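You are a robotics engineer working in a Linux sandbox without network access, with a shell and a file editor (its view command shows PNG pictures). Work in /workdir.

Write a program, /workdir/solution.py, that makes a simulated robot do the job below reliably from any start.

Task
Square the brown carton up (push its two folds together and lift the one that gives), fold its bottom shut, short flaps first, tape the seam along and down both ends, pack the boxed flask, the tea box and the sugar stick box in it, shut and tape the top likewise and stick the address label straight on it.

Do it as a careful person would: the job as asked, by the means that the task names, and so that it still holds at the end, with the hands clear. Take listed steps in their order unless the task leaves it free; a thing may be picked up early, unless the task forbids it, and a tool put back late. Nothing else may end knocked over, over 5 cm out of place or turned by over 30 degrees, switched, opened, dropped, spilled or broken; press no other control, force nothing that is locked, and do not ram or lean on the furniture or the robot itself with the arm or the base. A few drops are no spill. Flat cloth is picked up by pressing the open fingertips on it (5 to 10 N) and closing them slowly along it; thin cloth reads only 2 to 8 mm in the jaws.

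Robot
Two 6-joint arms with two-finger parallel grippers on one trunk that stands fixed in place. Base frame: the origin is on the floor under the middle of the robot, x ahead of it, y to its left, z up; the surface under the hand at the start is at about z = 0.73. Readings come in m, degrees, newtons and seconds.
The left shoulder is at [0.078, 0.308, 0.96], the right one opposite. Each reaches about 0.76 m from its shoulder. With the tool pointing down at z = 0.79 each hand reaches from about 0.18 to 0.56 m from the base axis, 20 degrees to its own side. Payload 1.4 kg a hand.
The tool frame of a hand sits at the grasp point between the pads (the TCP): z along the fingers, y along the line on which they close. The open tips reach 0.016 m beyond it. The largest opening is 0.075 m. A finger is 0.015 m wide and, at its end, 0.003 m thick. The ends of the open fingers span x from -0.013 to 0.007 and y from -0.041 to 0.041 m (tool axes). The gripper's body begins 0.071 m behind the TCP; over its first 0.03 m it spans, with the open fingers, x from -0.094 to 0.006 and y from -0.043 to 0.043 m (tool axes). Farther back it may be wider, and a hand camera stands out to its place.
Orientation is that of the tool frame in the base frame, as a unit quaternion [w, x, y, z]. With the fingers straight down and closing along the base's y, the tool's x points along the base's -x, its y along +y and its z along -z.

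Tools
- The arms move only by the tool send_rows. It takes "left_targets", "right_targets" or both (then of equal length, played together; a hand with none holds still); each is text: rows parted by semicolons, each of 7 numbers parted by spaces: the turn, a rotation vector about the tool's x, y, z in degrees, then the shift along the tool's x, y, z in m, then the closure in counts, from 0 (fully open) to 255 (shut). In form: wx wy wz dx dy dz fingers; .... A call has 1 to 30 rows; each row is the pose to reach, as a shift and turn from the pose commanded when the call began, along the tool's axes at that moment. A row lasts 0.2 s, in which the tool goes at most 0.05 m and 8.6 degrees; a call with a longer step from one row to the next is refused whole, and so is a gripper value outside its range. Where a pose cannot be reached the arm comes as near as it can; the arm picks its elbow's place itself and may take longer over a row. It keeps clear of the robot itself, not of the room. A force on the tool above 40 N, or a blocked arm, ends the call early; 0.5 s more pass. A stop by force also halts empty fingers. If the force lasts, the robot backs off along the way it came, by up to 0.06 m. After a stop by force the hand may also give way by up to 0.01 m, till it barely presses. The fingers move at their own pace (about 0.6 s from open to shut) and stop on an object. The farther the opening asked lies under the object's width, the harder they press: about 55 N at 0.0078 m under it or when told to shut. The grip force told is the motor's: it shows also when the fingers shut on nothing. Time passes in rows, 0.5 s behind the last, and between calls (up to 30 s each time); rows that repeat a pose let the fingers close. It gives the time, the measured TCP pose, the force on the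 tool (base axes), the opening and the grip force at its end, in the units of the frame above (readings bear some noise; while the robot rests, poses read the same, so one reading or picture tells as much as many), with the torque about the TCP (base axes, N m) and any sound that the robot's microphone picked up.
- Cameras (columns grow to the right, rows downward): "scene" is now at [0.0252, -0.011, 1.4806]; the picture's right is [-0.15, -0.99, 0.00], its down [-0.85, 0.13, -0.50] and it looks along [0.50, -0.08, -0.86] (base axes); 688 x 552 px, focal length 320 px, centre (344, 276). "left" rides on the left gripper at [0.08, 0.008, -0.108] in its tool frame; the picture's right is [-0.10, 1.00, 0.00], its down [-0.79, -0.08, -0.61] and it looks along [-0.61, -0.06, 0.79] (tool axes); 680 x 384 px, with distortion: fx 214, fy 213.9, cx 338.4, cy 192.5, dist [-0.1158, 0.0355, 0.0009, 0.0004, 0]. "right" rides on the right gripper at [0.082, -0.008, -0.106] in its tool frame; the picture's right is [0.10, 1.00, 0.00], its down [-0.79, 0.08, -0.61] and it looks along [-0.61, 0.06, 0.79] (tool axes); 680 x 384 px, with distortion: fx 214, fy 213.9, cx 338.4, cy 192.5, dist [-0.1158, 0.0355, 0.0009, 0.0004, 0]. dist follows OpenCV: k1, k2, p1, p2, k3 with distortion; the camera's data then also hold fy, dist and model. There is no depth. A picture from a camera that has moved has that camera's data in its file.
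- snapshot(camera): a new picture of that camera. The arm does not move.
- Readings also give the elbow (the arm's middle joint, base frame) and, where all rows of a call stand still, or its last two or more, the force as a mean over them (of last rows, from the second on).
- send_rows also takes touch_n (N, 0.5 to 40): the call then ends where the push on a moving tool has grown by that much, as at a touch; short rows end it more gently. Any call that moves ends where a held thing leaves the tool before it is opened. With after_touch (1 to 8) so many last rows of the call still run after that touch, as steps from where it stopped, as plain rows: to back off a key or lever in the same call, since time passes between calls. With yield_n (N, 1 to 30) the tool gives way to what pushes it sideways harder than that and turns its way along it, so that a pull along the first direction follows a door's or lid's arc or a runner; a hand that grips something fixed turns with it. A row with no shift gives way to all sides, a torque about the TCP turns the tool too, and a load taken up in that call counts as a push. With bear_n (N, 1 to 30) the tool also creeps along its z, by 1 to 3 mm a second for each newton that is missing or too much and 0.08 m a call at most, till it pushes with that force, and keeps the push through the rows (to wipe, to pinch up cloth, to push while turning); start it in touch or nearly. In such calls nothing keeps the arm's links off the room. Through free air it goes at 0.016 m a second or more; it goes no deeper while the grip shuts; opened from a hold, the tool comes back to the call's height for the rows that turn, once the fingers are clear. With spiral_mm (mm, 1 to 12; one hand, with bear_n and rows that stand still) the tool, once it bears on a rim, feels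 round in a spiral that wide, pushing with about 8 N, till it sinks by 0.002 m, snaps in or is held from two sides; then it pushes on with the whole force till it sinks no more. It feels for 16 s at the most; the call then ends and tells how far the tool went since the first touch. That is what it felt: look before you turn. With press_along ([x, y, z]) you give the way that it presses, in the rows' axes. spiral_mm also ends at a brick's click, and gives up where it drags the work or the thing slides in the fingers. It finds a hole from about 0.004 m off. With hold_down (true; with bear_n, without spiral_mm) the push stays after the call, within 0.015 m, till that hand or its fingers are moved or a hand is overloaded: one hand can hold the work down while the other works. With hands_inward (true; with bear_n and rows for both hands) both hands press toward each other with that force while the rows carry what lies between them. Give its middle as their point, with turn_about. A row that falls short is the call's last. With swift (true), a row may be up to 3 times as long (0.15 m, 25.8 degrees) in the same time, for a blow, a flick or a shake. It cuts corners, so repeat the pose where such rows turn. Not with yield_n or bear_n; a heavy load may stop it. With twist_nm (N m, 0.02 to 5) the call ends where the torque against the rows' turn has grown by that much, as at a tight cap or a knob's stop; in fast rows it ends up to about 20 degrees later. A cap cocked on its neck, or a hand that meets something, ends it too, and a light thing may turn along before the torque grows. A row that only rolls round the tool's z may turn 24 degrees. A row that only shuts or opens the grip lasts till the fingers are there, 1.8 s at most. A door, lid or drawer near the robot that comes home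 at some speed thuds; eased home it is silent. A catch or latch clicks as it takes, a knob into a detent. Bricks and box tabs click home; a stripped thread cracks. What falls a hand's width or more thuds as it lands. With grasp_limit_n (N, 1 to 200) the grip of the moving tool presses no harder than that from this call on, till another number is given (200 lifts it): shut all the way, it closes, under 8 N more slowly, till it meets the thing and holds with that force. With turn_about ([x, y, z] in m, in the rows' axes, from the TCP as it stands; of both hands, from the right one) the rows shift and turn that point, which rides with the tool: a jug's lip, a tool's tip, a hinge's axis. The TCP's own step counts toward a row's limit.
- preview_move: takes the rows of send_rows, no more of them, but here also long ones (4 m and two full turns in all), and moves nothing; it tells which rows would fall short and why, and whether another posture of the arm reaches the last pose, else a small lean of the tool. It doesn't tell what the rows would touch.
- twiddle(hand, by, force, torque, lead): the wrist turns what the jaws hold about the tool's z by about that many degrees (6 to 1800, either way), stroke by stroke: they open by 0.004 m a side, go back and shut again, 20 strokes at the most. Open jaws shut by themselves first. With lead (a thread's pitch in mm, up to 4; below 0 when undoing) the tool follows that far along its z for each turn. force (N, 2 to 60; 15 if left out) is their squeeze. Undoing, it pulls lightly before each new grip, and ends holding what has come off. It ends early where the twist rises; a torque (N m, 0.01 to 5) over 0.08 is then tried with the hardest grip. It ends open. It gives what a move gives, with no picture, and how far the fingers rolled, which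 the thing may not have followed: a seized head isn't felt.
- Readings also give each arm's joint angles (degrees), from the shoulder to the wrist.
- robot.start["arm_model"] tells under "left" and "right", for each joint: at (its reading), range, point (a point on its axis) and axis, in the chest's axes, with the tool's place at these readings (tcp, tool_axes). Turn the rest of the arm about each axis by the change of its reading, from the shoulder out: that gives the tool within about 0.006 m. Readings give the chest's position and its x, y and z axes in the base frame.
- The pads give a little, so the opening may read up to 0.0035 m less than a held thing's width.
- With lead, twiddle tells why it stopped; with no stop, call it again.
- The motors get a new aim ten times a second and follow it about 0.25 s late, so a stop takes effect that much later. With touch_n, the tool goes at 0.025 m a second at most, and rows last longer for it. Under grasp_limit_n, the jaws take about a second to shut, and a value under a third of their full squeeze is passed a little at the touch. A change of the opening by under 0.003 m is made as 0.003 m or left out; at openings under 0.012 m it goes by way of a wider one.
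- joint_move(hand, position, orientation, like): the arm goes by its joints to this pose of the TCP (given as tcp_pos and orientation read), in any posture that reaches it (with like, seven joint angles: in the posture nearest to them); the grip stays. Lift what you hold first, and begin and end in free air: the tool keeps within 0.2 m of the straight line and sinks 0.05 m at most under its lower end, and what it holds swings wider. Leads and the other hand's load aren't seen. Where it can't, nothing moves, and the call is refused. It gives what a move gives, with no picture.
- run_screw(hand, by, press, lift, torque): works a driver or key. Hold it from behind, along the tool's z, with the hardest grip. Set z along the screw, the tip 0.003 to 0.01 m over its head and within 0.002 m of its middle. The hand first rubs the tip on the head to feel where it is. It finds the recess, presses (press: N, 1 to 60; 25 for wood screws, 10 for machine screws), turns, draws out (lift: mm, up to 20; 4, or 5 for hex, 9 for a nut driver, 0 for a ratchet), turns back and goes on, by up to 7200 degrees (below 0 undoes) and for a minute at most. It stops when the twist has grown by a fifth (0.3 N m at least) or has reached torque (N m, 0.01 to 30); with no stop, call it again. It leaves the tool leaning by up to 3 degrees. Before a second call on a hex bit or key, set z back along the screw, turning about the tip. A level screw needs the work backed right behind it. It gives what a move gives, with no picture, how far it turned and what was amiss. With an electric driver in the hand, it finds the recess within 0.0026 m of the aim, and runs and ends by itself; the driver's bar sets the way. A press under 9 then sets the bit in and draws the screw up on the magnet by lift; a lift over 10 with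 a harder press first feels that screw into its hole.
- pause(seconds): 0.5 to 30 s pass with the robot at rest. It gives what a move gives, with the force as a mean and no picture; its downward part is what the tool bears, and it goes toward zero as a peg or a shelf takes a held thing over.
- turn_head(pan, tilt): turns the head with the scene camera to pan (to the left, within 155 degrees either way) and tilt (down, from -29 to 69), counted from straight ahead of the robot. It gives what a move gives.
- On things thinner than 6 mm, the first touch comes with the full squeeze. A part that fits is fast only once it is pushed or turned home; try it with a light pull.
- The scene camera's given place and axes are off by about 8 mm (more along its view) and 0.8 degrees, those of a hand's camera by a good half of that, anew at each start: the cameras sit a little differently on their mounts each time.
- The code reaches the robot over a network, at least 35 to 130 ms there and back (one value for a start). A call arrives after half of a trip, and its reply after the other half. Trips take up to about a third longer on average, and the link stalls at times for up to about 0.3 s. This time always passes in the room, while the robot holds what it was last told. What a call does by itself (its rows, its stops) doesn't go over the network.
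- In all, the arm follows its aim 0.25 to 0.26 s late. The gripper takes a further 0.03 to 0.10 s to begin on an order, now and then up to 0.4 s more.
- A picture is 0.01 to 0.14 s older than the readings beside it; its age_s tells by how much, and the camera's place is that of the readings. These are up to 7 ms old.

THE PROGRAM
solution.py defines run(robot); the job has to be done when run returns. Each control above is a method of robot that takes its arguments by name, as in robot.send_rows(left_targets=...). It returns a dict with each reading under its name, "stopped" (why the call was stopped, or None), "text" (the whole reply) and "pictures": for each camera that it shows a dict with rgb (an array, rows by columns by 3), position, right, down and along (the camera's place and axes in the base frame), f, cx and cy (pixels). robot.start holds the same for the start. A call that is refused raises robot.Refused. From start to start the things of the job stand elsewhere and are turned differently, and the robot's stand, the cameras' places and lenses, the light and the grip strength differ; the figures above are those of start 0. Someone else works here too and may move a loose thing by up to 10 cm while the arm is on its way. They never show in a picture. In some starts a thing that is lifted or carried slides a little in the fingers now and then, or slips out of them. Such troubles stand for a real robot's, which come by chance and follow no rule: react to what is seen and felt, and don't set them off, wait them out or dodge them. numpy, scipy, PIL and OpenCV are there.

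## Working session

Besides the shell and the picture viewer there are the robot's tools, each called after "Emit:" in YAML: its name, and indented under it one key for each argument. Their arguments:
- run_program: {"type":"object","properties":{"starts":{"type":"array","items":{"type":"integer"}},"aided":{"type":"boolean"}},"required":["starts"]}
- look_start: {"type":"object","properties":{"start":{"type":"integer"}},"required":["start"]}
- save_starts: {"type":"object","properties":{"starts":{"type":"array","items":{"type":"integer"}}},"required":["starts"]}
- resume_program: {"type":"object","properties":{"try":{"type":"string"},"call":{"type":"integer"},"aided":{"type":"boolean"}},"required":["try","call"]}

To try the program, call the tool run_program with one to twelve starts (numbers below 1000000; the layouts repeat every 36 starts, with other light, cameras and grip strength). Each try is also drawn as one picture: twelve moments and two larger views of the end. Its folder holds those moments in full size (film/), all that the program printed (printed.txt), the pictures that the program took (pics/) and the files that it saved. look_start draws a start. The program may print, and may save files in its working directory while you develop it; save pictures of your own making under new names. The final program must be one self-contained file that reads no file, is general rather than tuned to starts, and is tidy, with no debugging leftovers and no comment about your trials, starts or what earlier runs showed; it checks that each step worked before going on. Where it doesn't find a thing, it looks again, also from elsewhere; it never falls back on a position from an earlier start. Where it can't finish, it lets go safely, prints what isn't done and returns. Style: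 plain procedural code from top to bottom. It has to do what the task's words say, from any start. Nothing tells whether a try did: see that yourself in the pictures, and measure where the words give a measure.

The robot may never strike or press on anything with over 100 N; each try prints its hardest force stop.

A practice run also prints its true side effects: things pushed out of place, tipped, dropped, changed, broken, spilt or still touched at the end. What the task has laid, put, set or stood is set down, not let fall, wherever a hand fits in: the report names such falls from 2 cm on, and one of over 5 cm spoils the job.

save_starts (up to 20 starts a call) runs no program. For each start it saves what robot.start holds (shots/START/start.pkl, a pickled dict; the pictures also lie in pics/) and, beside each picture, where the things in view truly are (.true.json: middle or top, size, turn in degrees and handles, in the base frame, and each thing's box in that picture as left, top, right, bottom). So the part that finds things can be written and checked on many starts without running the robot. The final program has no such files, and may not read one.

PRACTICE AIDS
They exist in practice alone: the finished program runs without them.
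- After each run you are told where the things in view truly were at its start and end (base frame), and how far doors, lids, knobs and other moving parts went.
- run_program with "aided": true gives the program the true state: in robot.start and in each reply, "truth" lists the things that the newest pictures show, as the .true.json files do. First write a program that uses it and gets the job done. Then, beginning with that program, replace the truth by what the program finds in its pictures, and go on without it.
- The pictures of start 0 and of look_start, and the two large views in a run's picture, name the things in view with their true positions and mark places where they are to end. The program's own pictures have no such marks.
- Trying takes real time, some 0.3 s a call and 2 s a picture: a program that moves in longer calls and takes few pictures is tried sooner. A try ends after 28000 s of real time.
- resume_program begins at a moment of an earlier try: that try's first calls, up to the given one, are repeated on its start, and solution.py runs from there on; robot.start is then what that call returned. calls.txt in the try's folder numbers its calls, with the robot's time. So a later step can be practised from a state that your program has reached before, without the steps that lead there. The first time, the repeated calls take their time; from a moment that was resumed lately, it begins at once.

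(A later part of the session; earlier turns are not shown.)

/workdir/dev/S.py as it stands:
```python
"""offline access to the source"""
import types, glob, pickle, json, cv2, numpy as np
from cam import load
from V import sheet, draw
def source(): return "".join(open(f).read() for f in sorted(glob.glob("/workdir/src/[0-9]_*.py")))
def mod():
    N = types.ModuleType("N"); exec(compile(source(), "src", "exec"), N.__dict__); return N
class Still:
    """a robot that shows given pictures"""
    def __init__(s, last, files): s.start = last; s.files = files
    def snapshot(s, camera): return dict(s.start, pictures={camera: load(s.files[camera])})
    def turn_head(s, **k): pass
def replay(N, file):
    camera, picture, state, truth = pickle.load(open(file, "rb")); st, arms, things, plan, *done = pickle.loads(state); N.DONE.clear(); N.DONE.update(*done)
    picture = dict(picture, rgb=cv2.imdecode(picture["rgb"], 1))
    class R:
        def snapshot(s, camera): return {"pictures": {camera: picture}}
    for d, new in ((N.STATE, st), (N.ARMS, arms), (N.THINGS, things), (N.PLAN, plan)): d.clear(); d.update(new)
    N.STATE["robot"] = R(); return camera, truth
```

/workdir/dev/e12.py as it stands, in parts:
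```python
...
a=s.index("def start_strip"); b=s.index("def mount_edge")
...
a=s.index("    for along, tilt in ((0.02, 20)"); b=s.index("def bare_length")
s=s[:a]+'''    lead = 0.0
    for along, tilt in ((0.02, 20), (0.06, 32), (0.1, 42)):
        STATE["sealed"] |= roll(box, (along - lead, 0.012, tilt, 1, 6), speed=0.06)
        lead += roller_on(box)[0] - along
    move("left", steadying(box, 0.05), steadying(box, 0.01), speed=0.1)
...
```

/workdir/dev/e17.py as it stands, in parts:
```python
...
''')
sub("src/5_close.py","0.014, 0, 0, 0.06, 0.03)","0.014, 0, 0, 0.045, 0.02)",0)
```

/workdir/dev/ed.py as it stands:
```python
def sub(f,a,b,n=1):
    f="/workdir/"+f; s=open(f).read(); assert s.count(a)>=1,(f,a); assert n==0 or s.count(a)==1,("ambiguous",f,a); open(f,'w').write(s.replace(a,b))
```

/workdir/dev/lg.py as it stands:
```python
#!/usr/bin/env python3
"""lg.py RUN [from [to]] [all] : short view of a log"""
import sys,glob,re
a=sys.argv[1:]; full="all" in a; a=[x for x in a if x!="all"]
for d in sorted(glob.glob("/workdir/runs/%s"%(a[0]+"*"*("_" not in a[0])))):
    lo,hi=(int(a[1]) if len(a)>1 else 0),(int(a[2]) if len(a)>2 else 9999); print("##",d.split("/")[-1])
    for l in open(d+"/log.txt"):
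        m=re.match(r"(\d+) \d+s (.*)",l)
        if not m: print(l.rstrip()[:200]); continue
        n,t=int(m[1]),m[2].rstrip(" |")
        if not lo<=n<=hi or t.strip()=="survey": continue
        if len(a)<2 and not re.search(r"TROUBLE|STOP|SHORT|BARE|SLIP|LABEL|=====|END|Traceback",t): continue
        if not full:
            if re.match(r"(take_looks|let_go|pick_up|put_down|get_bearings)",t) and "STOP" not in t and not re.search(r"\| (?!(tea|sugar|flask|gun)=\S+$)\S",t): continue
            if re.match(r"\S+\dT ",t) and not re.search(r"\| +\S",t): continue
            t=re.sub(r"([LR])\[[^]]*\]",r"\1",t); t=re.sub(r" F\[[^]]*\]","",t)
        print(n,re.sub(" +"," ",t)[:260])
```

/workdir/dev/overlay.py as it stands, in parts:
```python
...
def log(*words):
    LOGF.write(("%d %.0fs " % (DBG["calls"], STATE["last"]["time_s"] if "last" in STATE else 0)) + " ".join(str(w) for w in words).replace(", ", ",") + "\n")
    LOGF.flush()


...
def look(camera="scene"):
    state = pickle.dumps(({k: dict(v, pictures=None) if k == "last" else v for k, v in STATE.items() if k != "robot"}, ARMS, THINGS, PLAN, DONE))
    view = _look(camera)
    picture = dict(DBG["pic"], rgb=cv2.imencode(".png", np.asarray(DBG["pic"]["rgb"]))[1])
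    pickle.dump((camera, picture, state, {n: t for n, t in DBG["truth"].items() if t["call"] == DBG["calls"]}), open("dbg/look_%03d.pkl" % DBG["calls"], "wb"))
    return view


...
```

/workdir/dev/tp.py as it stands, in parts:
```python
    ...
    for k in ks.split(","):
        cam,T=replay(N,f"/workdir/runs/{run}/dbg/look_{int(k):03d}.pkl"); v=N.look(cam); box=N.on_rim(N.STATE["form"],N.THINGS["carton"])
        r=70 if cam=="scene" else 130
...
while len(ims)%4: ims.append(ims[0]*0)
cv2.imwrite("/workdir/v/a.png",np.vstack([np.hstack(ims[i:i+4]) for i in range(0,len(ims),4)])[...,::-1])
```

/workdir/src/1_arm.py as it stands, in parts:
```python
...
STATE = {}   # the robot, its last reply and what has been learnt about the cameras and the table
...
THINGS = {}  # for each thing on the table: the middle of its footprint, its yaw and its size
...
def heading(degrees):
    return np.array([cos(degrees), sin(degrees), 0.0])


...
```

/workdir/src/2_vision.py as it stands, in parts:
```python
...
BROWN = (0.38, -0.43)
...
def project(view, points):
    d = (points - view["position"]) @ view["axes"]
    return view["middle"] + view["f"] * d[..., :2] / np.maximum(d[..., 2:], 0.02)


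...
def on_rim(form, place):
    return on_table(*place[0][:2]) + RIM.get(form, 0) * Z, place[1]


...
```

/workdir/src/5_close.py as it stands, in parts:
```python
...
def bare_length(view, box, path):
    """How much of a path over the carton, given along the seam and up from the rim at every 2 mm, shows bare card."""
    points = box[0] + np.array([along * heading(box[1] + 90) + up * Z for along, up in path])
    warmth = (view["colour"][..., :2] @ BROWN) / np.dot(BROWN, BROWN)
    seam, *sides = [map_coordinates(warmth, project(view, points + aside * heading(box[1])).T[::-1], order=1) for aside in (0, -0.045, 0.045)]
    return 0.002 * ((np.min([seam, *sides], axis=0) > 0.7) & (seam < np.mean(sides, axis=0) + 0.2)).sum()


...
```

```bash
cd /workdir/dev; export OMP_NUM_THREADS=1 OPENBLAS_NUM_THREADS=1; cat > bl.py <<'E'
"""bl.py RUN:CALL,.. : warmth pictures of the tape check, rectified"""
from S import *
import sys
from scipy.ndimage import map_coordinates
N=mod(); ims=[]
for arg in sys.argv[1:]:
    run,_,ks=arg.partition(":")
    for k in ks.split(","):
        cam,T=replay(N,f"/workdir/runs/{run}/dbg/look_{int(k):03d}.pkl"); v=N.look(cam); box=N.on_rim(N.STATE["form"],N.THINGS["carton"])
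        s=-1 if cam!="scene" else 1
        up,aside=np.meshgrid(np.arange(0.02,-0.11,-.001),np.arange(-.1,.1,.001),indexing="ij")
        P=box[0]+s*.1235*N.heading(box[1]+90)+up[...,None]*N.Z+aside[...,None]*N.heading(box[1])
        uv=N.project(v,P).astype(np.float32)
        im=cv2.remap(v["rgb"],uv[...,0],uv[...,1],1); c=cv2.remap(v["colour"].astype(np.float32),uv[...,0],uv[...,1],1)
        w=(c[...,:2]@N.BROWN)/np.dot(N.BROWN,N.BROWN)
        print(run,k,"warm",np.round(w[40,::10],2).tolist()); print("   rg",np.round(c[40,::10,0],2).tolist()); print("   bg",np.round(c[40,::10,1],2).tolist())
        g=lambda a,lo,hi:np.repeat(np.clip((a-lo)/(hi-lo)*255,0,255).astype(np.uint8)[...,None],3,2)
        im=np.vstack([np.clip(im*1.6,0,255).astype(np.uint8),g(w,.5,2),g(c[...,0],.2,.8)]); cv2.line(im,(100,0),(100,10),(255,0,0)); cv2.line(im,(0,20),(10,20),(255,0,0))
        cv2.putText(im,run[4:]+":"+k,(3,10),0,.35,(255,255,0)); ims.append(im)
while len(ims)%6: ims.append(ims[0]*0)
cv2.imwrite("/workdir/v/a.png",np.vstack([np.hstack(ims[i:i+6]) for i in range(0,len(ims),6)])[...,::-1])
E
python3 bl.py 101_start4:254,447,515 101_start7:224,421,500
```

```text
101_start4 254 warm [0.0, 0.0, 0.0, 0.0, 1.02, 1.0, 1.03, 1.01, 1.19, 1.34, 1.32, 1.28, 1.26, 1.05, 1.01, 1.01, 0.97, 0.99, 0.93, 0.37]
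   rg [0.0, 0.0, 0.0, 0.0, 0.3700000047683716, 0.3700000047683716, 0.3799999952316284, 0.3700000047683716, 0.44999998807907104, 0.5, 0.5, 0.5, 0.5, 0.3799999952316284, 0.36000001430511475, 0.36000001430511475, 0.3499999940395355, 0.36000001430511475, 0.3400000035762787, 0.17000000178813934]
   bg [0.0, 0.0, 0.0, 0.0, -0.44999998807907104, -0.4399999976158142, -0.44999998807907104, -0.44999998807907104, -0.5099999904632568, -0.5799999833106995, -0.5699999928474426, -0.5400000214576721, -0.5299999713897705, -0.4699999988079071, -0.44999998807907104, -0.44999998807907104, -0.4399999976158142, -0.4399999976158142, -0.4099999964237213, -0.12999999523162842]
101_start4 447 warm [0.0, 0.0, 0.0, 1.01, 1.0, 1.02, 1.0, 1.03, 1.16, 1.17, 1.18, 1.18, 1.16, 1.09, 1.0, 1.01, 1.02, 1.0, 1.02, 0.55]
   rg [0.0, 0.0, 0.0, 0.3700000047683716, 0.3700000047683716, 0.3799999952316284, 0.3799999952316284, 0.3700000047683716, 0.46000000834465027, 0.4699999988079071, 0.49000000953674316, 0.4699999988079071, 0.4699999988079071, 0.4300000071525574, 0.36000001430511475, 0.3700000047683716, 0.3700000047683716, 0.3700000047683716, 0.3700000047683716, 0.23999999463558197]
   bg [0.0, 0.0, 0.0, -0.44999998807907104, -0.4399999976158142, -0.44999998807907104, -0.4300000071525574, -0.46000000834465027, -0.49000000953674316, -0.49000000953674316, -0.4699999988079071, -0.47999998927116394, -0.4699999988079071, -0.44999998807907104, -0.44999998807907104, -0.44999998807907104, -0.44999998807907104, -0.4399999976158142, -0.46000000834465027, -0.20999999344348907]
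101_start4 515 warm [0.0, 0.0, 0.0, 1.03, 1.04, 1.02, 1.02, 1.03, 1.15, 1.19, 1.17, 1.16, 1.16, 1.1, 1.01, 1.01, 1.01, 1.02, 1.0, 0.57]
   rg [0.0, 0.0, 0.0, 0.38999998569488525, 0.3799999952316284, 0.3799999952316284, 0.3700000047683716, 0.3700000047683716, 0.4300000071525574, 0.4699999988079071, 0.4699999988079071, 0.47999998927116394, 0.4699999988079071, 0.4399999976158142, 0.3700000047683716, 0.3799999952316284, 0.3700000047683716, 0.3700000047683716, 0.36000001430511475, 0.23999999463558197]
   bg [0.0, 0.0, 0.0, -0.4399999976158142, -0.46000000834465027, -0.4399999976158142, -0.44999998807907104, -0.46000000834465027, -0.5, -0.5, -0.47999998927116394, -0.4699999988079071, -0.4699999988079071, -0.46000000834465027, -0.4399999976158142, -0.4399999976158142, -0.44999998807907104, -0.44999998807907104, -0.44999998807907104, -0.2199999988079071]
101_start7 224 warm [0.0, 0.0, 0.0, 0.0, 1.04, 1.03, 1.04, 1.06, 1.51, 1.52, 1.51, 1.52, 1.49, 1.09, 1.09, 1.06, 1.04, 1.07, 1.04, 0.43]
   rg [0.0, 0.0, 0.0, 0.0, 0.3799999952316284, 0.3700000047683716, 0.38999998569488525, 0.3799999952316284, 0.5400000214576721, 0.550000011920929, 0.5600000023841858, 0.550000011920929, 0.5400000214576721, 0.4000000059604645, 0.4000000059604645, 0.4000000059604645, 0.38999998569488525, 0.38999998569488525, 0.4000000059604645, 0.20000000298023224]
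   bg [0.0, 0.0, 0.0, 0.0, -0.44999998807907104, -0.46000000834465027, -0.44999998807907104, -0.47999998927116394, -0.6800000071525574, -0.6800000071525574, -0.6700000166893005, -0.6800000071525574, -0.6600000262260437, -0.47999998927116394, -0.47999998927116394, -0.46000000834465027, -0.44999998807907104, -0.4699999988079071, -0.44999998807907104, -0.1599999964237213]
101_start7 421 warm [0.0, 0.0, 0.0, 0.0, 0.97, 1.0, 1.0, 1.01, 1.1, 1.21, 1.21, 1.21, 1.19, 1.13, 1.05, 1.05, 1.05, 1.04, 0.99, 0.31]
   rg [0.0, 0.0, 0.0, 0.0, 0.36000001430511475, 0.3700000047683716, 0.3700000047683716, 0.3700000047683716, 0.41999998688697815, 0.49000000953674316, 0.49000000953674316, 0.49000000953674316, 0.49000000953674316, 0.4399999976158142, 0.4000000059604645, 0.38999998569488525, 0.38999998569488525, 0.3799999952316284, 0.3799999952316284, 0.1599999964237213]
   bg [0.0, 0.0, 0.0, 0.0, -0.41999998688697815, -0.4399999976158142, -0.4300000071525574, -0.4399999976158142, -0.4699999988079071, -0.49000000953674316, -0.49000000953674316, -0.49000000953674316, -0.47999998927116394, -0.47999998927116394, -0.44999998807907104, -0.46000000834465027, -0.46000000834465027, -0.46000000834465027, -0.41999998688697815, -0.09000000357627869]
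101_start7 500 warm [0.0, 0.0, 0.0, 0.0, 0.99, 0.99, 1.01, 1.01, 1.35, 1.25, 1.21, 1.2, 1.17, 1.07, 1.08, 1.07, 1.09, 1.04, 0.76, 0.07]
   rg [0.0, 0.0, 0.0, 0.0, 0.36000001430511475, 0.3700000047683716, 0.3799999952316284, 0.3799999952316284, 0.5199999809265137, 0.5, 0.49000000953674316, 0.5, 0.47999998927116394, 0.38999998569488525, 0.4000000059604645, 0.4099999964237213, 0.38999998569488525, 0.3799999952316284, 0.3100000023841858, 0.03999999910593033]
   bg [0.0, 0.0, 0.0, 0.0, -0.4399999976158142, -0.4300000071525574, -0.4399999976158142, -0.4399999976158142, -0.5699999928474426, -0.5099999904632568, -0.5, -0.4699999988079071, -0.4699999988079071, -0.4699999988079071, -0.4699999988079071, -0.46000000834465027, -0.49000000953674316, -0.46000000834465027, -0.30000001192092896, -0.009999999776482582]
```

View /workdir/v/a.png

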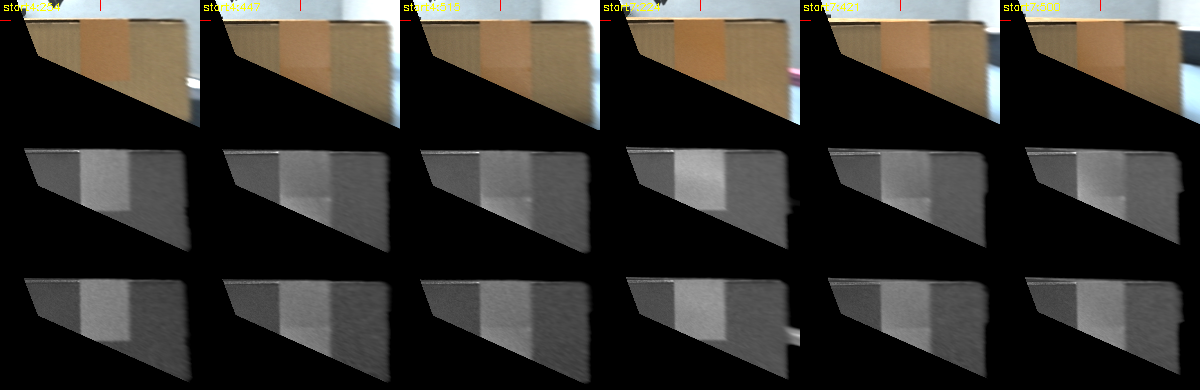

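```bash
cd /workdir/dev; export OMP_NUM_THREADS=1 OPENBLAS_NUM_THREADS=1; cat > bl2.py <<'E'
from S import *
import sys,re
from scipy.ndimage import map_coordinates
N=mod()
for f in sorted(glob.glob("/workdir/runs/%s*/log.txt"%sys.argv[1])):
  for l in open(f):
    if "BARE" in l:
        k=int(l.split()[0]); cam,T=replay(N,f.replace("log.txt","dbg/look_%03d.pkl"%k)); v=N.look(cam); box=N.on_rim(N.STATE["form"],N.THINGS["carton"])
        down=np.arange(0,-.04,-.002)
        path=[(a,.004) for a in np.arange(-.135,.1235,.002)]+[(.1235,u) for u in down] if cam=="scene" else [(-.1235,u) for u in down]
        P=box[0]+np.array([a*N.heading(box[1]+90)+u*N.Z for a,u in path])
        s=lambda ch,aside:map_coordinates(v["colour"][...,ch],N.project(v,P+aside*N.heading(box[1])).T[::-1],order=1)
        d=np.mean([s(0,-.01),s(0,0),s(0,.01)],0)-np.mean([s(0,-.045),s(0,.045)],0)
        print(f.split("/")[3][4:],k,cam[0],l.split()[-1],"".join("%x"%np.clip(x/.02,0,15).astype(int) for x in d), "%d"%(2*(d<0.045).sum()))
E
python3 bl2.py 099; python3 bl2.py 101
```

```text
start19 263 s 0 332236aeffffedcbbbbbbbbbbbbbbaabbaaaaaaabbbbabbbbbbbbbbbbbbbbbbbbbbbbbbbbbbbbbbbbbbbabbbbbbbbbbabbbbbbbbbbbbbbbbbbbbbbbbbbbbbbbbaaaabbbbaaaaaaaaaa9999 0
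start19 265 r 0 00001010000000000000 40
start19 452 s 0 001258befffedcbbbbbbbbbbbbbbbbbbbbbbbbbbbbbaaaabbbbbbbbbbbbaaabbbbbbbbbbbbbbbbbbbbbbbbbbbbbbbbbbbbbbbbbbbbbbbbbbbbbbbbabbbbbccbaaaaaaa9999999998888888 6
start19 454 r 0 11000000000000000000 40
start22 228 s 20 87668adfffffdcbbaaaaaaaaaaaaaaaabbbbbbbaaaaaaaabbbbbbbbbbaaabbaaaaaaaaaaaaaaaaaaabbbbbbbaaaaaaaabbbbaaaaaaaaaaaabbbbbbaabbbbbaa9889aaaa987543211000000 18
start22 230 r 0 00000001111200000000 40
start22 294 s 0 87778adffffeccbaaabbabaaaaaaaaaaaaaaaaaaaaaaaaaaaabbaaaaaaaaaaabbbaaaabbaaaaaaabbbaaaaaaaaaaaaaaaaaaaaaaaaaaaaaaaaaabbbaaabbaaa9889aaaaaaa999999999999 0
start22 296 r 0 00000000000010000000 40
start22 504 s 20 0136adffffecbbaaaabbbbbbbbbbbbbbbbbbbbbbbbbaaaaaaaaaaaaaaabaaaaaabbbbbaaaaaaaaaaaaaaaaaaabbbbaaaaabbbbbbabbbbbbbbbbbaabbbbbaa98899a9876432100000112345 20
start22 506 r 0 00000000210000000000 40
start22 570 s 22 01359cffffeccbaaaaaaaaaaaaaaaaaaaabbaaaaaabbaabbbbaabbabbbbbbbaaaaaaaaaaaaaaabbbaaaabbbbbbabbbbbbbbbbbbbbbbbaabbbbaaaabbbbbbaa9889aa987543211000112356 20
start22 572 r 0 00000001211000000000 40
start22 635 s 22 1259cffffecbbbaaaaaaaaabbbbbbbbbbbbbbaaaaabbbaaaaaaabbbbbbbbbaabbbbbbbbbbbbbbaabbaaaaaaaabbbbbbbbbbbaabbbbbbbbaaaaabbbbbbbbaa9789a98764321100011234567 16
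start22 637 r 0 00001231100000000000 36
start4 246 s 12 000000258abbbbaaaaaaaaaaaaaaaaaabaaaaaaaaaaabbbbbaaaaaabbbaaaaaaaabbbbbbbaaaaaaaaaaaaaaaabbbaaaaaaaaaaaaaaaaaaaaaaaaaaaaabbbaaaaa9999aaaaa998754322110 20
start4 248 r 0 00011000000000000004 38
start4 313 s 0 000001369bbccbbbaaaaaaaaaaaaaaaaaaaaaaaaaaaaaaaaaaaaabbaaaaaaaaabaaabaaaaaaaabbbbaaaaaaaaaaaaaaaaaaaaabbbbbaaaaaaaaaaabaaaaaabbaa98899aaaaaaaa99999999 12
start4 315 r 0 00012000000000000002 38
start5 235 s 0 222359cfffffdcbbbaaaaaaaaaaaaaaaaabbbbbaabbbbbaaaaaaaabbbbbbbbbbbaaaaaaaaaaaaaaaaaaaaaaabbbbaaaaaaaaaaaaaaaaaaaaaaaaaaaaabbaaaaaa989999999999988889999 0
start5 237 r 0 00001011000000000000 40
start5 435 s 40 01357adffffdccbbbaabbbbbbbbbbbbbbbbaaaabbbbbaaaaaaaaaaaaaabbbbbbabbbbbaaabbbaaaaabbaaaaaaaaaaaaaaaaaaaaaabbbbaaaabbabbbbbbbbbaa97632211000000000011123 36
start5 437 r 0 00002122100000000000 34
start5 501 s 38 12469cffffedcbbbaaaaaabbbbbbaaaaaaaaaaaaaabbbbbaaaabaaaaaaaaaaaaaaaaaabbbbbbbbbbbbbaaaaaaaaaaaaaaaaaabbbbbabbbbbaaabbbbbbbbbbaa87533211000000000001123 34
start5 503 r 0 00111232110000000000 36
start5 568 s 38 01358adffffecbbaaaaaabbbbbbbbbbbbbbbbbbbbbbbaaaabbbaaaaaaabbbbbaaaaaaaaaaaaaaabbbbbbbaaaaaaaaaaaaaaaaaabbbbbaaaaaaaabaaaaabbbba97643221110000000000012 36
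start5 570 r 0 02222112000000000000 30
start7 209 s 0 000000003689aaaaaaaaaaaaaaaaaaaaaaaaaaaaaaaaaaaaaaaaaaaaaaaaaaaaaaaaaaaabbaaaaaaaaaaaaaaaaaaaaaaaaaaaaaaaaaaaaaaaaaaaaaaaaaabbbaa98888999aaaa999999888 16
start7 211 r 0 00000110000000000000 40
start22 273 s 0 000015aeffffdcbaaaaaaabbbaaaaaaaaaaaaaaaaaaaaaaaaaaaaaaaaaaabbbbbbbbbbbbbaabbaaaaabbbbbaaaaaaabbbbbbaaabbbbaabbbaaaabbaaaaaabaa987899aaa99999999999999 10
start22 275 r 0 68778877687787877788 0
start22 469 s 0 1258cffffedcbbbbbbbbaaaaaaaaaaaaabbbbbbbbaaaaaaaaaabbbbbbbaaaaaaaaaaaaaaaaabbaaaaaabaaaabbbbaaaaaaaaaaaabbbbbbbbbbaaabbbbbbaa98899a9999999999999888888 2
start22 471 r 4 64666665656656647565 0
start4 252 s 0 12358bdeeeedcbbbbbaaaaaaaaaaaaaaaaaaaaaaaaabaaaabbbbaaaaaaaaaaaaaaaaaaaabbaaaaabbbaabbaabbbbbbbaabbbbbbbaaaaaaaaaabaaaabbbbbbbbaa99aaaabbbaaaaaa999999 2
start4 254 r 2 48777676766666676776 0
start4 445 s 0 00026adffedcbaaaaaabbbbbbbbbaabbbaaaaaabbbbbbbbbbbbbbbbbbbaaaaaaaaabbbbbbbbbbbaaaaaaaaabbbbbbbbbbbbbbbaaaaaaaabbbbaaaaaabbbbbaa99999998888888888888887 6
start4 447 r 32 42655555555454444445 0
start4 513 s 0 00037aeffedbbaaaaaaaaaaabbbbbbaaaaaaaabbbbaaaaaaaaaaabbbbaaababbabbbbaaaabbbbbbbbbbbbbbbbbbaaabbbbbbaaabaaaabbbbabbbbbbbbbbbbaa99999999999999988888888 6
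start4 515 r 34 43655455554444454444 0
start4 581 s 0 000036adfffdcbaaabbbaaaaaaabbbbaaaaaabbbbbbabbbbbbbabbbbbbbbbaaaaaaaaaaaabbbbbbbbbbbbbbbbbbbbbbaaabbbbbbaaaaaaaaaaabbbaaaaabbbba9999999999999998888888 8
start4 583 r 30 22655644555445544554 2
start5 356 s 0 111259cfffffdcbbbaaaaaaaaaaaaaaaaaaaaaaaaaaaaaaabbbbbbbaaaaaaaaaaaabbbaaaaaaaaaaaaaaaaaaaaaaaabaabbaaaaaaaaaabbbbbbbbbbbaaaaaaaa9888899999999999999999 6
start5 358 r 0 87877888867887767777 0
start5 627 s 0 12358bdffffeccbbbbbaaabbaaaabbbbbbaaabaaaaaaabbaaaaabbbaaaaaaaaaaaaaaaaaaaaaaaaaabbbaaaaaaaaaaaaaaaaaaaaaaaaaaaaabbbbbbbbbbbbaa98888999999999998888888 4
start5 629 r 2 17776777777767667665 2
start7 222 s 0 1122468bdeedcbbaaaaaaaaaaaaaaaaaaaaaaaaaaaaaaaaaaaaaaaaaaaaaaaaaaaaaaaabbbbbaaaaaaaaaaaaaaaaaaaaaaaaaaaaaaaaaaaaaaaaaaaaabbbbbaa99899aaaaaaaaaaaaaaaaa 6
start7 224 r 0 47888878878787787767 0
start7 419 s 0 01358bdfffeccbbaaaaaaaaaaaaaaaaaaaaaaaaaaaaaaaaabbbbbbbbbaabbbbaabbbaaaabbbbbbbbbbbbbaaaaaaaaaaaaaaaaaabbbbbbbaaaaaaaaaaaaabbbaa9888888888888888888888 4
start7 421 r 22 54566555555554555545 0
start7 498 s 0 0000148bdeedccbbaaaaaaaaaaaaaaaaaaaaaaaaabbbbaaaaaaaaaaaaaaaaaaaaaaaaaaaabbbbbbaaaaaaaaaaaaaaaaaaaaaaaaaaaaaaaaaaaaaaaaaaaaaabaaa988888899999988888888 10
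start7 500 r 12 53655555555555555656 0
start7 566 s 0 0000148bdeedcbbaaaaaaaaaaaaaaaaaaaaaaaaaaaaaaaaaaaaaaaaaaaaaaaaaabbbbbbbbaaaaaabbaaaaaaaaaaabaaaaaabaaaaaaaaaaabbbbbbaaaaabbbbba9988889999999999988888 10
start7 568 r 20 44565555455555455555 0
```

```bash
cd /workdir; cat > /tmp/e.py <<'E'
import sys; sys.path.insert(0,"dev")
from ed import sub
sub("src/5_close.py",'''    warmth = (view["colour"][..., :2] @ BROWN) / np.dot(BROWN, BROWN)
    seam, *sides = [map_coordinates(warmth, project(view, points + aside * heading(box[1])).T[::-1], order=1) for aside in (0, -0.045, 0.045)]
    return 0.002 * ((np.min([seam, *sides], axis=0) > 0.7) & (seam < np.mean(sides, axis=0) + 0.2)).sum()
''','''    red = np.array([map_coordinates(view["colour"][..., 0], project(view, points + aside * heading(box[1])).T[::-1], order=1)
                    for aside in (-0.01, 0, 0.01, -0.045, 0.045)])
    return 0.002 * ((red.min(0) > 0.75 * BROWN[0]) & (red[:3].mean(0) < red[3:].mean(0) + 0.055)).sum()
''')
E
python3 /tmp/e.py; cd dev; cat > bl3.py <<'E'
from S import *
import sys
N=mod()
for f in sorted(glob.glob("/workdir/runs/%s*/log.txt"%sys.argv[1])):
  s=""
  for l in open(f):
    if "BARE" in l:
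        k=int(l.split()[0]); cam,T=replay(N,f.replace("log.txt","dbg/look_%03d.pkl"%k)); v=N.look(cam); box=N.on_rim(N.STATE["form"],N.THINGS["carton"])
        down=np.arange(0,-.04,-.002)
        path=[(a,.004) for a in np.arange(-.135,.1235,.002)]+[(.1235,u) for u in down] if cam=="scene" else [(-.1235,u) for u in down]
        s+=" %s%s>%d"%(cam[0],l.split()[-1],1000*N.bare_length(v,box,path))
  print(f.split("/")[3],s)
E
export OMP_NUM_THREADS=1 OPENBLAS_NUM_THREADS=1; python3 bl3.py 099; python3 bl3.py 101; cd ..; python3 dev/lg.py 101_start5; python3 dev/lg.py 101_start10;  python3 dev/lg.py 101_start19; python3 dev/lg.py 101_start22
```

```text
099_start10 
099_start19  s0>0 r0>0 s0>0 r0>0
099_start22  s20>18 r0>0 s0>0 r0>0 s20>20 r0>0 s22>16 r0>0 s22>18 r0>0
099_start4  s12>10 r0>0 s0>0 r0>0
099_start5  s0>0 r0>0 s40>34 r0>0 s38>34 r0>0 s38>34 r0>0
099_start7  s0>0 r0>0
101_start10 
101_start19 
101_start22  s0>0 r0>0 s0>0 r4>0
101_start4  s0>0 r2>0 s0>0 r32>2 s0>0 r34>0 s0>0 r30>2
101_start5  s0>0 r0>0 s0>0 r2>2
101_start7  s0>0 r0>0 s0>0 r22>0 s0>0 r12>0 s0>0 r20>0
## 101_start5
0 ===== 0 find the things real 0s
30 ===== 1 square the carton real 40s
105 ===== 2 stand it bottom up real 213s
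117 ===== 3 shut and tape the bottom real 239s
189 TROUBLE start_strip:1557 the right hand doesn't get there
207 TROUBLE start_strip:1557 the right hand doesn't get there
226 TROUBLE start_strip:1557 the right hand doesn't get there
246 TROUBLE start_strip:1557 the right hand doesn't get there
259 ===== 3 shut and tape the bottom real 659s
309  SLIP [-2,0,-1] -0.7 err[6,1,-1] tilt 89.8 err[6,1,-3] tilt 90.5 true 90
356  BARE 0
358  BARE 0
359 ===== 4 lay it on its end real 935s
375 ===== 5 stand it upright real 975s
387 ===== 6 pack the flask real 1005s
407 ===== 7 pack the tea real 1046s
426 ===== 8 pack the sugar real 1078s
445 ===== 9 shut and tape the top real 1113s
504  SLIP [0,0,0] 0.0 err[6,-2,-4] tilt 89.9 err[6,-2,-4] tilt 89.9 true 90
542 put_down:981T |R e[0,0,0] r0 o0.0 | gun=[515,-575,759,32,0] thud STOP stopped in row 17 (right hand): the held thing left the tool; the commanded pose is now the measured one
550 ===== 9 shut and tape the top real 1452s
582  SLIP [0,0,0] 0.0 err[6,0,2] tilt 90.2 err[6,0,2] tilt 90.2 true 90
627  BARE 0
629  BARE 2
630 ===== 10 put the gun back real 1655s
646 ===== 11 stick the label on real 1681s
658  LABEL 0.92 [647,29] -12 true [649,28,805] -103
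681  LABEL 0.94 [488,-115] -23 true [490,-118,835] -114
681 END real 1760s
## 101_start10
0 ===== 0 find the things real 0s
30 ===== 1 square the carton real 39s
77 TROUBLE confirm_carton:795 the carton was moved
83 ===== 2 stand it bottom up real 194s
104 TROUBLE confirm_carton:794 the carton isn't seen
108 ===== 3 shut and tape the bottom real 236s
128 TROUBLE square_by_short_flaps:1362 the left hand doesn't get there
129 TROUBLE command:210 the left arm doesn't reach
130 let_go:1013 |L e[15,-82,-13] r17 o60.0 | C=[296,-214,736,-83,2] STOP the left arm doesn't reach
133 ===== 3 shut and tape the bottom real 285s
138 TROUBLE square_by_short_flaps:1362 the left hand doesn't get there
139 TROUBLE command:210 the left arm doesn't reach
140 let_go:1013 |L e[6,-51,10] r13 o60.0 | STOP the left arm doesn't reach
143 ===== 3 shut and tape the bottom real 307s
148 TROUBLE square_by_short_flaps:1362 the left hand doesn't get there
149 TROUBLE command:210 the left arm doesn't reach
150 let_go:1013 |L e[6,-45,5] r11 o60.0 | STOP the left arm doesn't reach
152 END real 327s
## 101_start19
0 ===== 0 find the things real 0s
30 ===== 1 square the carton real 39s
39 put_down:981T |L e[0,0,0] r0 o12.9 | sugar=[476,-2,786,-17,48] STOP stopped in row 8 (left hand): the held thing left the tool; the commanded pose is now the measured one
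44 ===== 1 square the carton real 82s
50 TROUBLE pick_up:960 the left hand doesn't get there
54 ===== 1 square the carton real 111s
59 TROUBLE pick_up:959 the sugar was moved
60 END real 124s
## 101_start22
0 ===== 0 find the things real 0s
30 ===== 1 square the carton real 39s
54 pick_up:971 |L e[0,0,0] r0 o37.0 | STOP stopped in row 6 (left hand): the held thing left the tool; the commanded pose is now the measured one
59 ===== 1 square the carton real 137s
137 ===== 2 stand it bottom up real 292s
149 ===== 3 shut and tape the bottom real 323s
223  SLIP [1,0,-2] -2.0 err[3,-1,-5] tilt 90.2 err[3,-1,-4] tilt 92.2 true 91
273  BARE 0
275  BARE 0
276 ===== 4 lay it on its end real 678s
292 ===== 5 stand it upright real 712s
304 ===== 6 pack the flask real 746s
323 ===== 7 pack the tea real 787s
342 ===== 8 pack the sugar real 827s
361 ===== 9 shut and tape the top real 866s
420  SLIP [-1,0,-3] -1.4 err[2,1,-4] tilt 89.6 err[1,0,-5] tilt 90.9 true 91
469  BARE 0
471  BARE 4
472 ===== 10 put the gun back real 1235s
488 ===== 11 stick the label on real 1258s
492  LABEL 0.95 [612,208] -14 true [614,207,805] -104
514  LABEL 0.92 [486,-112] -29 true [491,-112,835] -119
514 END real 1315s
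```

```bash
cd /workdir; cat src/1_arm.py | sed -n 60,429p
```

```text
def rotvec(axes):
    return Rotation.from_matrix(axes).as_rotvec(degrees=True)


def tool(yaw, pitch, roll=0.0):
    """Axes of a tool that points along `yaw`, `pitch` below the level, with its camera underneath."""
    return turn(Z, yaw) @ turn(Y, pitch - 90) @ np.diag([-1.0, 1, -1]) @ turn(Z, roll)


def on_table(x, y):
    return np.array([x, y, TABLE])


def block(centre, size):
    return np.array([[x, y, z] for x in (-0.5, 0.5) for y in (-0.5, 0.5) for z in (-0.5, 0.5)]) * size + centre


def posed(parts, x, y, yaw):
    axes = turn(Z, yaw)
    return [on_table(x, y) + part @ axes.T for part in parts]


def blend(one, other, part):
    """The place, a middle and a yaw, part of the way from one to another."""
    return one[0] + (other[0] - one[0]) * part, one[1] + (other[1] - one[1]) * part


def apart(one, other):
    """How far two places differ, with a degree counted as two millimetres."""
    return np.hypot(np.linalg.norm((one[0] - other[0])[:2]), 0.002 * wrap(one[1] - other[1], 180))


def gap(one, other):
    """The gap between the footprints of two things; negative where they overlap."""
    sides = [turn(Z, yaw)[:2, :2] for _, yaw, _ in (one, other)]
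    normals = np.hstack(sides).T
    extent = sum(np.abs(normals @ axes) @ np.asarray(thing[2][:2]) / 2 for axes, thing in zip(sides, (one, other)))
    return (np.abs(normals @ (one[0] - other[0])[:2]) - extent).max()


# ---------------------------------------------------------------- the arms

LIMITS = np.array([[-148, 173], [-88, 118], [2, 175], [-88, 88], [2, 178], [-118, 118]], float)
SAFE_LIMITS = LIMITS + [[0, 0], [0, 0], [18, 0], [0, 0], [0, 0], [0, 0]]
STIFFNESS = np.array([80.0, 80, 80, 10, 10, 10])
FELL_SHORT = " hand out of reach, approached as far as the arm can"
TIP = np.array([0, 0, 0.016])
WIDE = 0.075
HAND_BALLS = np.array([[-0.003, 0, 0.006, 0.011], [-0.01, 0, -0.018, 0.02], [-0.02, 0, -0.042, 0.03], [-0.058, 0, -0.052, 0.028],
                       [-0.015, 0.025, -0.08, 0.026], [-0.015, -0.025, -0.08, 0.026], [-0.072, 0.025, -0.08, 0.026],
                       [-0.072, -0.025, -0.08, 0.026], [-0.044, 0, -0.12, 0.038], [-0.044, 0, -0.165, 0.04],
                       [0.08, 0, -0.108, 0.022], [0.035, 0, -0.11, 0.015]])
TRUNK = [(on_table(0.04, 0), 0, (0.24, 0.86, 0.15)), (on_table(0, 0), 0, (0.14, 0.14, 0.8))]


def root(hand):
    return np.array([0.06, 0.3 * SIDE[hand], 0.96]) + ARMS[hand]["shift"]


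def forward(hand, q):
    """Shoulder, elbow, wrist, wrist centre and TCP at these joint angles, and the tool's axes."""
    s, q = -SIDE[hand], np.transpose(q)
    r1 = turn(Z, s * q[0])
    r2 = r1 @ turn(Y, q[1])
    r3 = r2 @ turn(Y, q[2] - 90)
    r4 = r3 @ turn(Y, q[3] - 90)
    r6 = r4 @ turn(X, -s * (q[4] - 90)) @ turn(Z, -s * q[5])
    links = [r1 @ [0.02, 0, 0], r2 @ [0, 0, 0.264], r3 @ [0.245, 0, 0.06], r4 @ [0, 0, -0.074], r6 @ [-0.044, 0, -0.1663]]
    return root(hand) + np.cumsum(links, axis=0), r6 @ np.diag([-1.0, 1, -1])


def inverse(hand, p, R):
    """Joint angles for this pose, and how many degrees (or millimetres of stretch) are left to the arm's limits."""
    s = -SIDE[hand]
    wrist = p - R @ [0.044, 0, 0.1663] - root(hand)
    yaw = np.degrees(np.arctan2(wrist[1], wrist[0]))
    local = turn(Z, -yaw) @ R @ np.diag([-1.0, 1, -1])
    pitch = wrap(np.degrees(np.arctan2(local[2, 2], -local[0, 2])) - 90) + 90
    side = np.degrees(np.arcsin(np.clip(-local[1, 2], -1, 1)))
    a = np.hypot(wrist[0], wrist[1]) - 0.02 - 0.074 * cos(pitch)
    b = wrist[2] + 0.074 * sin(pitch)
    d, upper, lower = np.hypot(a, b), 0.264, np.hypot(0.245, 0.06)
    q2 = 90 - np.degrees(np.arctan2(b, a) + np.arccos(np.clip((upper ** 2 + d ** 2 - lower ** 2) / (2 * upper * d), -1, 1)))
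    q3 = np.degrees(np.arccos(np.clip((d ** 2 - upper ** 2 - lower ** 2) / (2 * upper * lower), -1, 1)) + np.arctan2(0.06, 0.245))
    roll = (turn(Y, pitch - 90) @ turn(X, side)).T @ local
    q = np.array([s * yaw, q2, q3, pitch - q2 - q3 + 90, 90 - s * side, -s * np.degrees(np.arctan2(roll[1, 0], roll[0, 0]))])
    return q, min(spare(hand, q), (upper + lower - d) * 1000)


def spare(hand, q):
    read = q - ARMS[hand]["offset"]
    return min((read - LIMITS[:, 0]).min(), (LIMITS[:, 1] - read).min())


def wind_up(hand, q, wrench):
    """How far the soft joints give while the hand exerts this force and torque."""
    if not wrench.any():
        return np.zeros(6)
    points, R = forward(hand, q)
    s = -SIDE[hand]
    across = turn(Z, s * q[0]) @ Y
    ahead = turn(Z, s * q[0]) @ turn(Y, q[1] + q[2] + q[3] - 180) @ X
    axes = np.array([s * Z, across, across, across, -s * ahead, s * R[:, 2]])
    levers = points[4] - np.vstack([root(hand), points[[0, 1, 2, 3, 3]]])
    return np.degrees((np.cross(axes, levers) @ wrench[:3] + axes @ wrench[3:]) / STIFFNESS)


def way(p, R, width=None, push=(0, 0, 0), at=None, twist=(0, 0, 0)):
    """A true pose of the TCP, the opening, and what the hand exerts there: `push` at the point `at`, and `twist`."""
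    p, push = np.array(p, float), np.array(push, float)
    return p, R, width, np.r_[push, twist + np.cross(np.zeros(3) if at is None else at - p, push)]


def read_pose(hand):
    w, x, y, z = STATE["last"][hand + "_orientation"]
    return np.array(STATE["last"][hand + "_tcp_pos"]), Rotation.from_quat([x, y, z, w]).as_matrix()


def joints(hand):
    p, R = read_pose(hand)
    return inverse(hand, p + ARMS[hand]["shift"], R)[0] + ARMS[hand]["offset"]


def pose(hand):
    points, R = forward(hand, joints(hand))
    return points[4], R


def point_of(hand, spot):
    p, R = pose(hand)
    return p + R @ spot


def lag(hand):
    """How far the TCP is from where it was sent."""
    return pose(hand)[0] - ARMS[hand]["way"][0]


def skew(hand):
    """By how much the tool is turned from where it was sent."""
    return np.linalg.norm(rotvec(pose(hand)[1] @ ARMS[hand]["way"][1].T))


def opening(hand):
    return STATE["last"][hand + "_opening"]


def command(hand, p, R, wrench):
    """The pose to send so that the soft arm truly stands at (p, R) while it exerts the wrench."""
    q, margin = inverse(hand, p, R)
    check(margin > -25, "the %s arm doesn't reach" % hand)
    points, axes = forward(hand, np.clip(q - ARMS[hand]["offset"] + ARMS[hand]["trim"] + wind_up(hand, q, wrench), *SAFE_LIMITS.T))
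    return points[4] - ARMS[hand]["shift"], axes


def trim(*hands):
    """From now on, aims further by what the joints lag behind."""
    for hand in hands:
        behind = inverse(hand, *ARMS[hand]["way"][:2])[0] - joints(hand)
        ARMS[hand]["trim"] = np.clip(ARMS[hand]["trim"] + behind, -3, 3)


def untrim(*hands):
    for hand in hands:
        ARMS[hand]["trim"] = np.zeros(6)


def rows_for(paths, speed, spin):
    """Rows that take the hands along their paths: the number of the way that each leads to, and each hand's aim."""
    rows, aims = [], {hand: ARMS[hand]["aim"] for hand in paths}
    for k, ways in enumerate(zip(*paths.values())):
        legs = {}
        for hand, (p, R, _, wrench) in zip(paths, ways):
            (p0, R0), (p1, R1) = aims[hand], command(hand, p, R, wrench)
            legs[hand], aims[hand] = (p0, R0, p1 - p0, rotvec(R0.T @ R1)), (p1, R1)
        seconds = max(max(np.linalg.norm(shift) / speed, np.linalg.norm(swing) / spin) for _, _, shift, swing in legs.values())
        count = max(1, int(np.ceil(seconds / 0.2 - 1e-6)))
        for part in np.arange(1, count + 1) / count:
            rows.append((k, {hand: (p0 + shift * part, R0 @ Rotation.from_rotvec(swing * part, degrees=True).as_matrix())
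                             for hand, (p0, R0, shift, swing) in legs.items()}))
    return rows


def follow(paths, speed=0.2, spin=40.0, **options):
    """Plays equally long lists of ways for the given hands, together. A way that falls short is left for the next one."""
    paths = {hand: [(p, R, ARMS[hand]["way"][2] if width is None else width, wrench) for p, R, width, wrench in path] for hand, path in paths.items()}
    rows = rows_for(paths, speed, spin)
    while rows:
        count = int(np.ceil(len(rows) / np.ceil(len(rows) / 30)))
        chunk, rows, texts = rows[:count], rows[count:], {}
        for hand, path in paths.items():
            p0, R0 = ARMS[hand]["aim"]
            texts[hand + "_targets"] = "; ".join("%.3f %.3f %.3f %.5f %.5f %.5f %d" % (
                *rotvec(R0.T @ aims[hand][1]), *(R0.T @ (aims[hand][0] - p0)), round(255 * (1 - path[k][2] / WIDE))) for k, aims in chunk)
        STATE["last"] = STATE["robot"].send_rows(**texts, **options)
        short = {hand: re.match(r"row (\d+)", STATE["last"].get(hand + FELL_SHORT, "")) for hand in paths}
        k, aims = chunk[min([int(found[1]) for found in short.values() if found] + [count]) - 1]
        for hand, path in paths.items():
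            ARMS[hand].update(way=path[k], aim=aims[hand])
        if STATE["last"]["stopped"]:
            resume_after_stop(paths)
            raise Trouble(STATE["last"]["stopped"])
        if any(short.values()):
            for hand in paths:
                if short[hand]:
                    ARMS[hand].update(aim=command(hand, *pose(hand), paths[hand][k][3]), adrift=True)
                paths[hand] = paths[hand][k + 1:]
            rows = rows_for(paths, speed, spin)


def settle(hand):
    """After a stop or a short row the hand's aim is known only roughly. A joint move, in free air, sets it anew."""
    p, R = ARMS[hand]["aim"]
    if ARMS[hand]["adrift"]:
        with suppress(STATE["robot"].Refused):
            STATE["last"] = STATE["robot"].joint_move(hand=hand, position=p.tolist(), like=list(STATE["last"][hand + "_joint angles"]),
                                                      orientation=np.roll(Rotation.from_matrix(R).as_quat(), 1).tolist())
            ARMS[hand]["adrift"] = False


def resume_after_stop(moving):
    """A stop leaves both hands limp where they stand."""
    for hand in HANDS:
        ARMS[hand].update(aim=read_pose(hand), adrift=True)
        if "(%s hand): the held thing left" % hand in STATE["last"]["stopped"]:
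            ARMS[hand]["held"] = []
        if hand in moving:
            ARMS[hand]["way"] = way(*pose(hand), ARMS[hand]["way"][2])
            untrim(hand)


def move(hand, *path, **options):
    follow({hand: path}, **options)


def both(*makers, **options):
    follow({hand: [make(hand) for make in makers] for hand in HANDS}, **options)


def body(hand, q, width, held):
    """Middles and radii of balls that cover the forearm, the hand and what it holds."""
    (_, elbow, wrist, centre, tcp), R = forward(hand, q)
    ahead = np.cross(centre - wrist, turn(Z, -SIDE[hand] * np.transpose(q)[0]) @ Y)
    spread = np.array([0, width / 2, 0, 0])
    balls = np.vstack([HAND_BALLS[:3] + spread, HAND_BALLS[:3] - spread, HAND_BALLS[3:], *held])
    arm = [np.linspace(elbow, wrist, 6, axis=-2), np.linspace(centre, centre + 0.6 * ahead, 2, axis=-2)]
    middles = np.concatenate(arm + [tcp[..., None, :] + balls[:, :3] @ np.swapaxes(R, -1, -2)], axis=-2)
    return middles, np.r_[np.full(8, 0.042), balls[:, 3]]


def present_body(hand):
    return body(hand, joints(hand), opening(hand), ARMS[hand]["held"])


def room(middles, radii, things):
    """How far balls keep from the trunk and from the things."""
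    gaps = []
    for centre, yaw, size in TRUNK + list(things):
        d = np.abs((middles - centre) @ turn(Z, yaw)) - np.multiply(size, (0.5, 0.5, 1))
        gaps.append(np.linalg.norm(np.maximum(d, 0), axis=-1) + np.minimum(d.max(-1), 0))
    return (np.min(gaps, axis=0) - radii).min(-1)


def obstacles(*but):
    """The things, with the sloping leaflet as three steps."""
    things = [thing for name, thing in THINGS.items() if name not in but + ("leaflet",)]
    if "leaflet" in THINGS:
        centre, yaw, (depth, width, height) = THINGS["leaflet"]
        things += [(centre, yaw, (depth * (1 - k / 3), width, height * (k + 1) / 3)) for k in range(3)]
    return things


def route(hand, start, end):
    """Joint angles to pass so that the arm keeps clear of the table, the things and the other arm."""
    others, sizes = present_body("left" if hand == "right" else "right")
    things, ends = obstacles(), np.array([start, end])

    def clearance(q):
        middles, radii = body(hand, q, ARMS[hand]["way"][2], ARMS[hand]["held"])
        between = (np.linalg.norm(middles[..., None, :] - others, axis=-1) - sizes).min(-1) - 0.01
        return np.minimum(room(middles, radii, things), (np.minimum(between, middles[..., 2] - TABLE) - radii).min(-1))

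    tight = clearance(ends)

    def free(a, b):
        q = np.linspace(a, b, int(np.abs(b - a).max() / 2.5) + 2)
        need = np.minimum((tight + 0.001 * np.abs(q[:, None] - ends).max(-1)).min(-1), 0.03) - 0.003
        return (clearance(q) >= need).all()

    trees = [[[start]], [[end]]]
    for k in range(2000):
        ours, theirs = trees[k % 2], trees[1 - k % 2]
        target = np.clip(ends[k % 2] + CHANCE.normal(size=6) * CHANCE.uniform(10, 50), LIMITS[:, 0] + [8, 8, 25, 8, 8, 8], LIMITS[:, 1] - 8)
        path = min(ours, key=lambda branch: np.linalg.norm(branch[-1] - target))
        if k > 0:
            step = path[-1] + (target - path[-1]) * min(1, 30 / np.linalg.norm(target - path[-1]))
            if not free(path[-1], step):
                continue
            path = path + [step]
            ours.append(path)
        other = min(theirs, key=lambda branch: np.linalg.norm(branch[-1] - path[-1]))
        if free(path[-1], other[-1]):
            path = other + path[::-1] if k % 2 else path + other[::-1]
            short = []
            while len(path) > 1:
                path = path[next(i for i in range(len(path) - 1, 0, -1) if i == 1 or free(path[0], path[i])):]
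                short.append(path[0])
            return short
    raise Trouble("the %s arm finds no free way" % hand)


def travel(hand, goal):
    """Takes a hand through free air to a way."""
    p, R, width, wrench = ARMS[hand]["way"]
    if goal[2] is not None:
        width = goal[2]
        ARMS[hand]["way"] = p, R, width, wrench
    q = [inverse(hand, p, R)[0]]
    for via in route(hand, q[0], inverse(hand, *goal[:2])[0]):
        q += list(np.linspace(q[-1], via, int(np.abs(via - q[-1]).max() * 2) + 2)[1:])
    points, axes = forward(hand, np.array(q))
    steps = np.maximum(np.linalg.norm(np.diff(points[4], axis=0), axis=1) / 0.036,
                       np.linalg.norm(rotvec(np.swapaxes(axes[:-1], 1, 2) @ axes[1:]), axis=1) / 7.2)
    rows = np.flatnonzero(np.diff(np.floor(np.cumsum(steps)))) + 1
    untrim(hand)
    settle(hand)
    move(hand, *[(points[4][i], axes[i], width, wrench) for i in rows], goal, speed=0.23, spin=42)
    check(np.linalg.norm(lag(hand)) < 0.04, "the %s hand doesn't get there" % hand)
    settle(hand)


def resting(hand):
    """A way aside, out of the scene camera's view of the table."""
    return way([0.2, 0.56 * SIDE[hand], 1.02], tool(45 * SIDE[hand], 70), WIDE)


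def at_rest(hand):
    return np.linalg.norm(pose(hand)[0] - resting(hand)[0]) < 0.03


def rest(*hands):
    for hand in hands:
        if not at_rest(hand):
            check(not ARMS[hand]["held"], "the %s hand isn't free" % hand)
            travel(hand, resting(hand))


def arms_apart(left, right):
    """How far the arms keep from each other in the postures that they are sent to for these ways."""
    bodies = []
    for hand, (p, R, width, wrench) in zip(HANDS, (left, right)):
        q = inverse(hand, p, R)[0]
        bodies.append(body(hand, q + wind_up(hand, q, wrench), width, ()))
    (middles, radii), (others, sizes) = bodies
    return (np.linalg.norm(middles[:, None] - others, axis=-1) - radii[:, None] - sizes).min()


def ease(hand, ways, things, held=()):
    """How well ways suit the arm's reach and the room between the things: 1 is ample, below 0 they don't fit."""
    worst = 1.0
    for p, R, width, wrench in ways:
        q, margin = inverse(hand, p, R)
        if margin < -10:
            return margin / 10
        middles, radii = body(hand, q, width, held)
        camera = (p + R @ HAND_BALLS[10, :3])[2] - HAND_BALLS[10, 3] - TABLE
        worst = min(worst, margin / 10, spare(hand, q + wind_up(hand, q, wrench)) / 10, min(room(middles, radii, things), camera) / 0.02)
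    return worst
```

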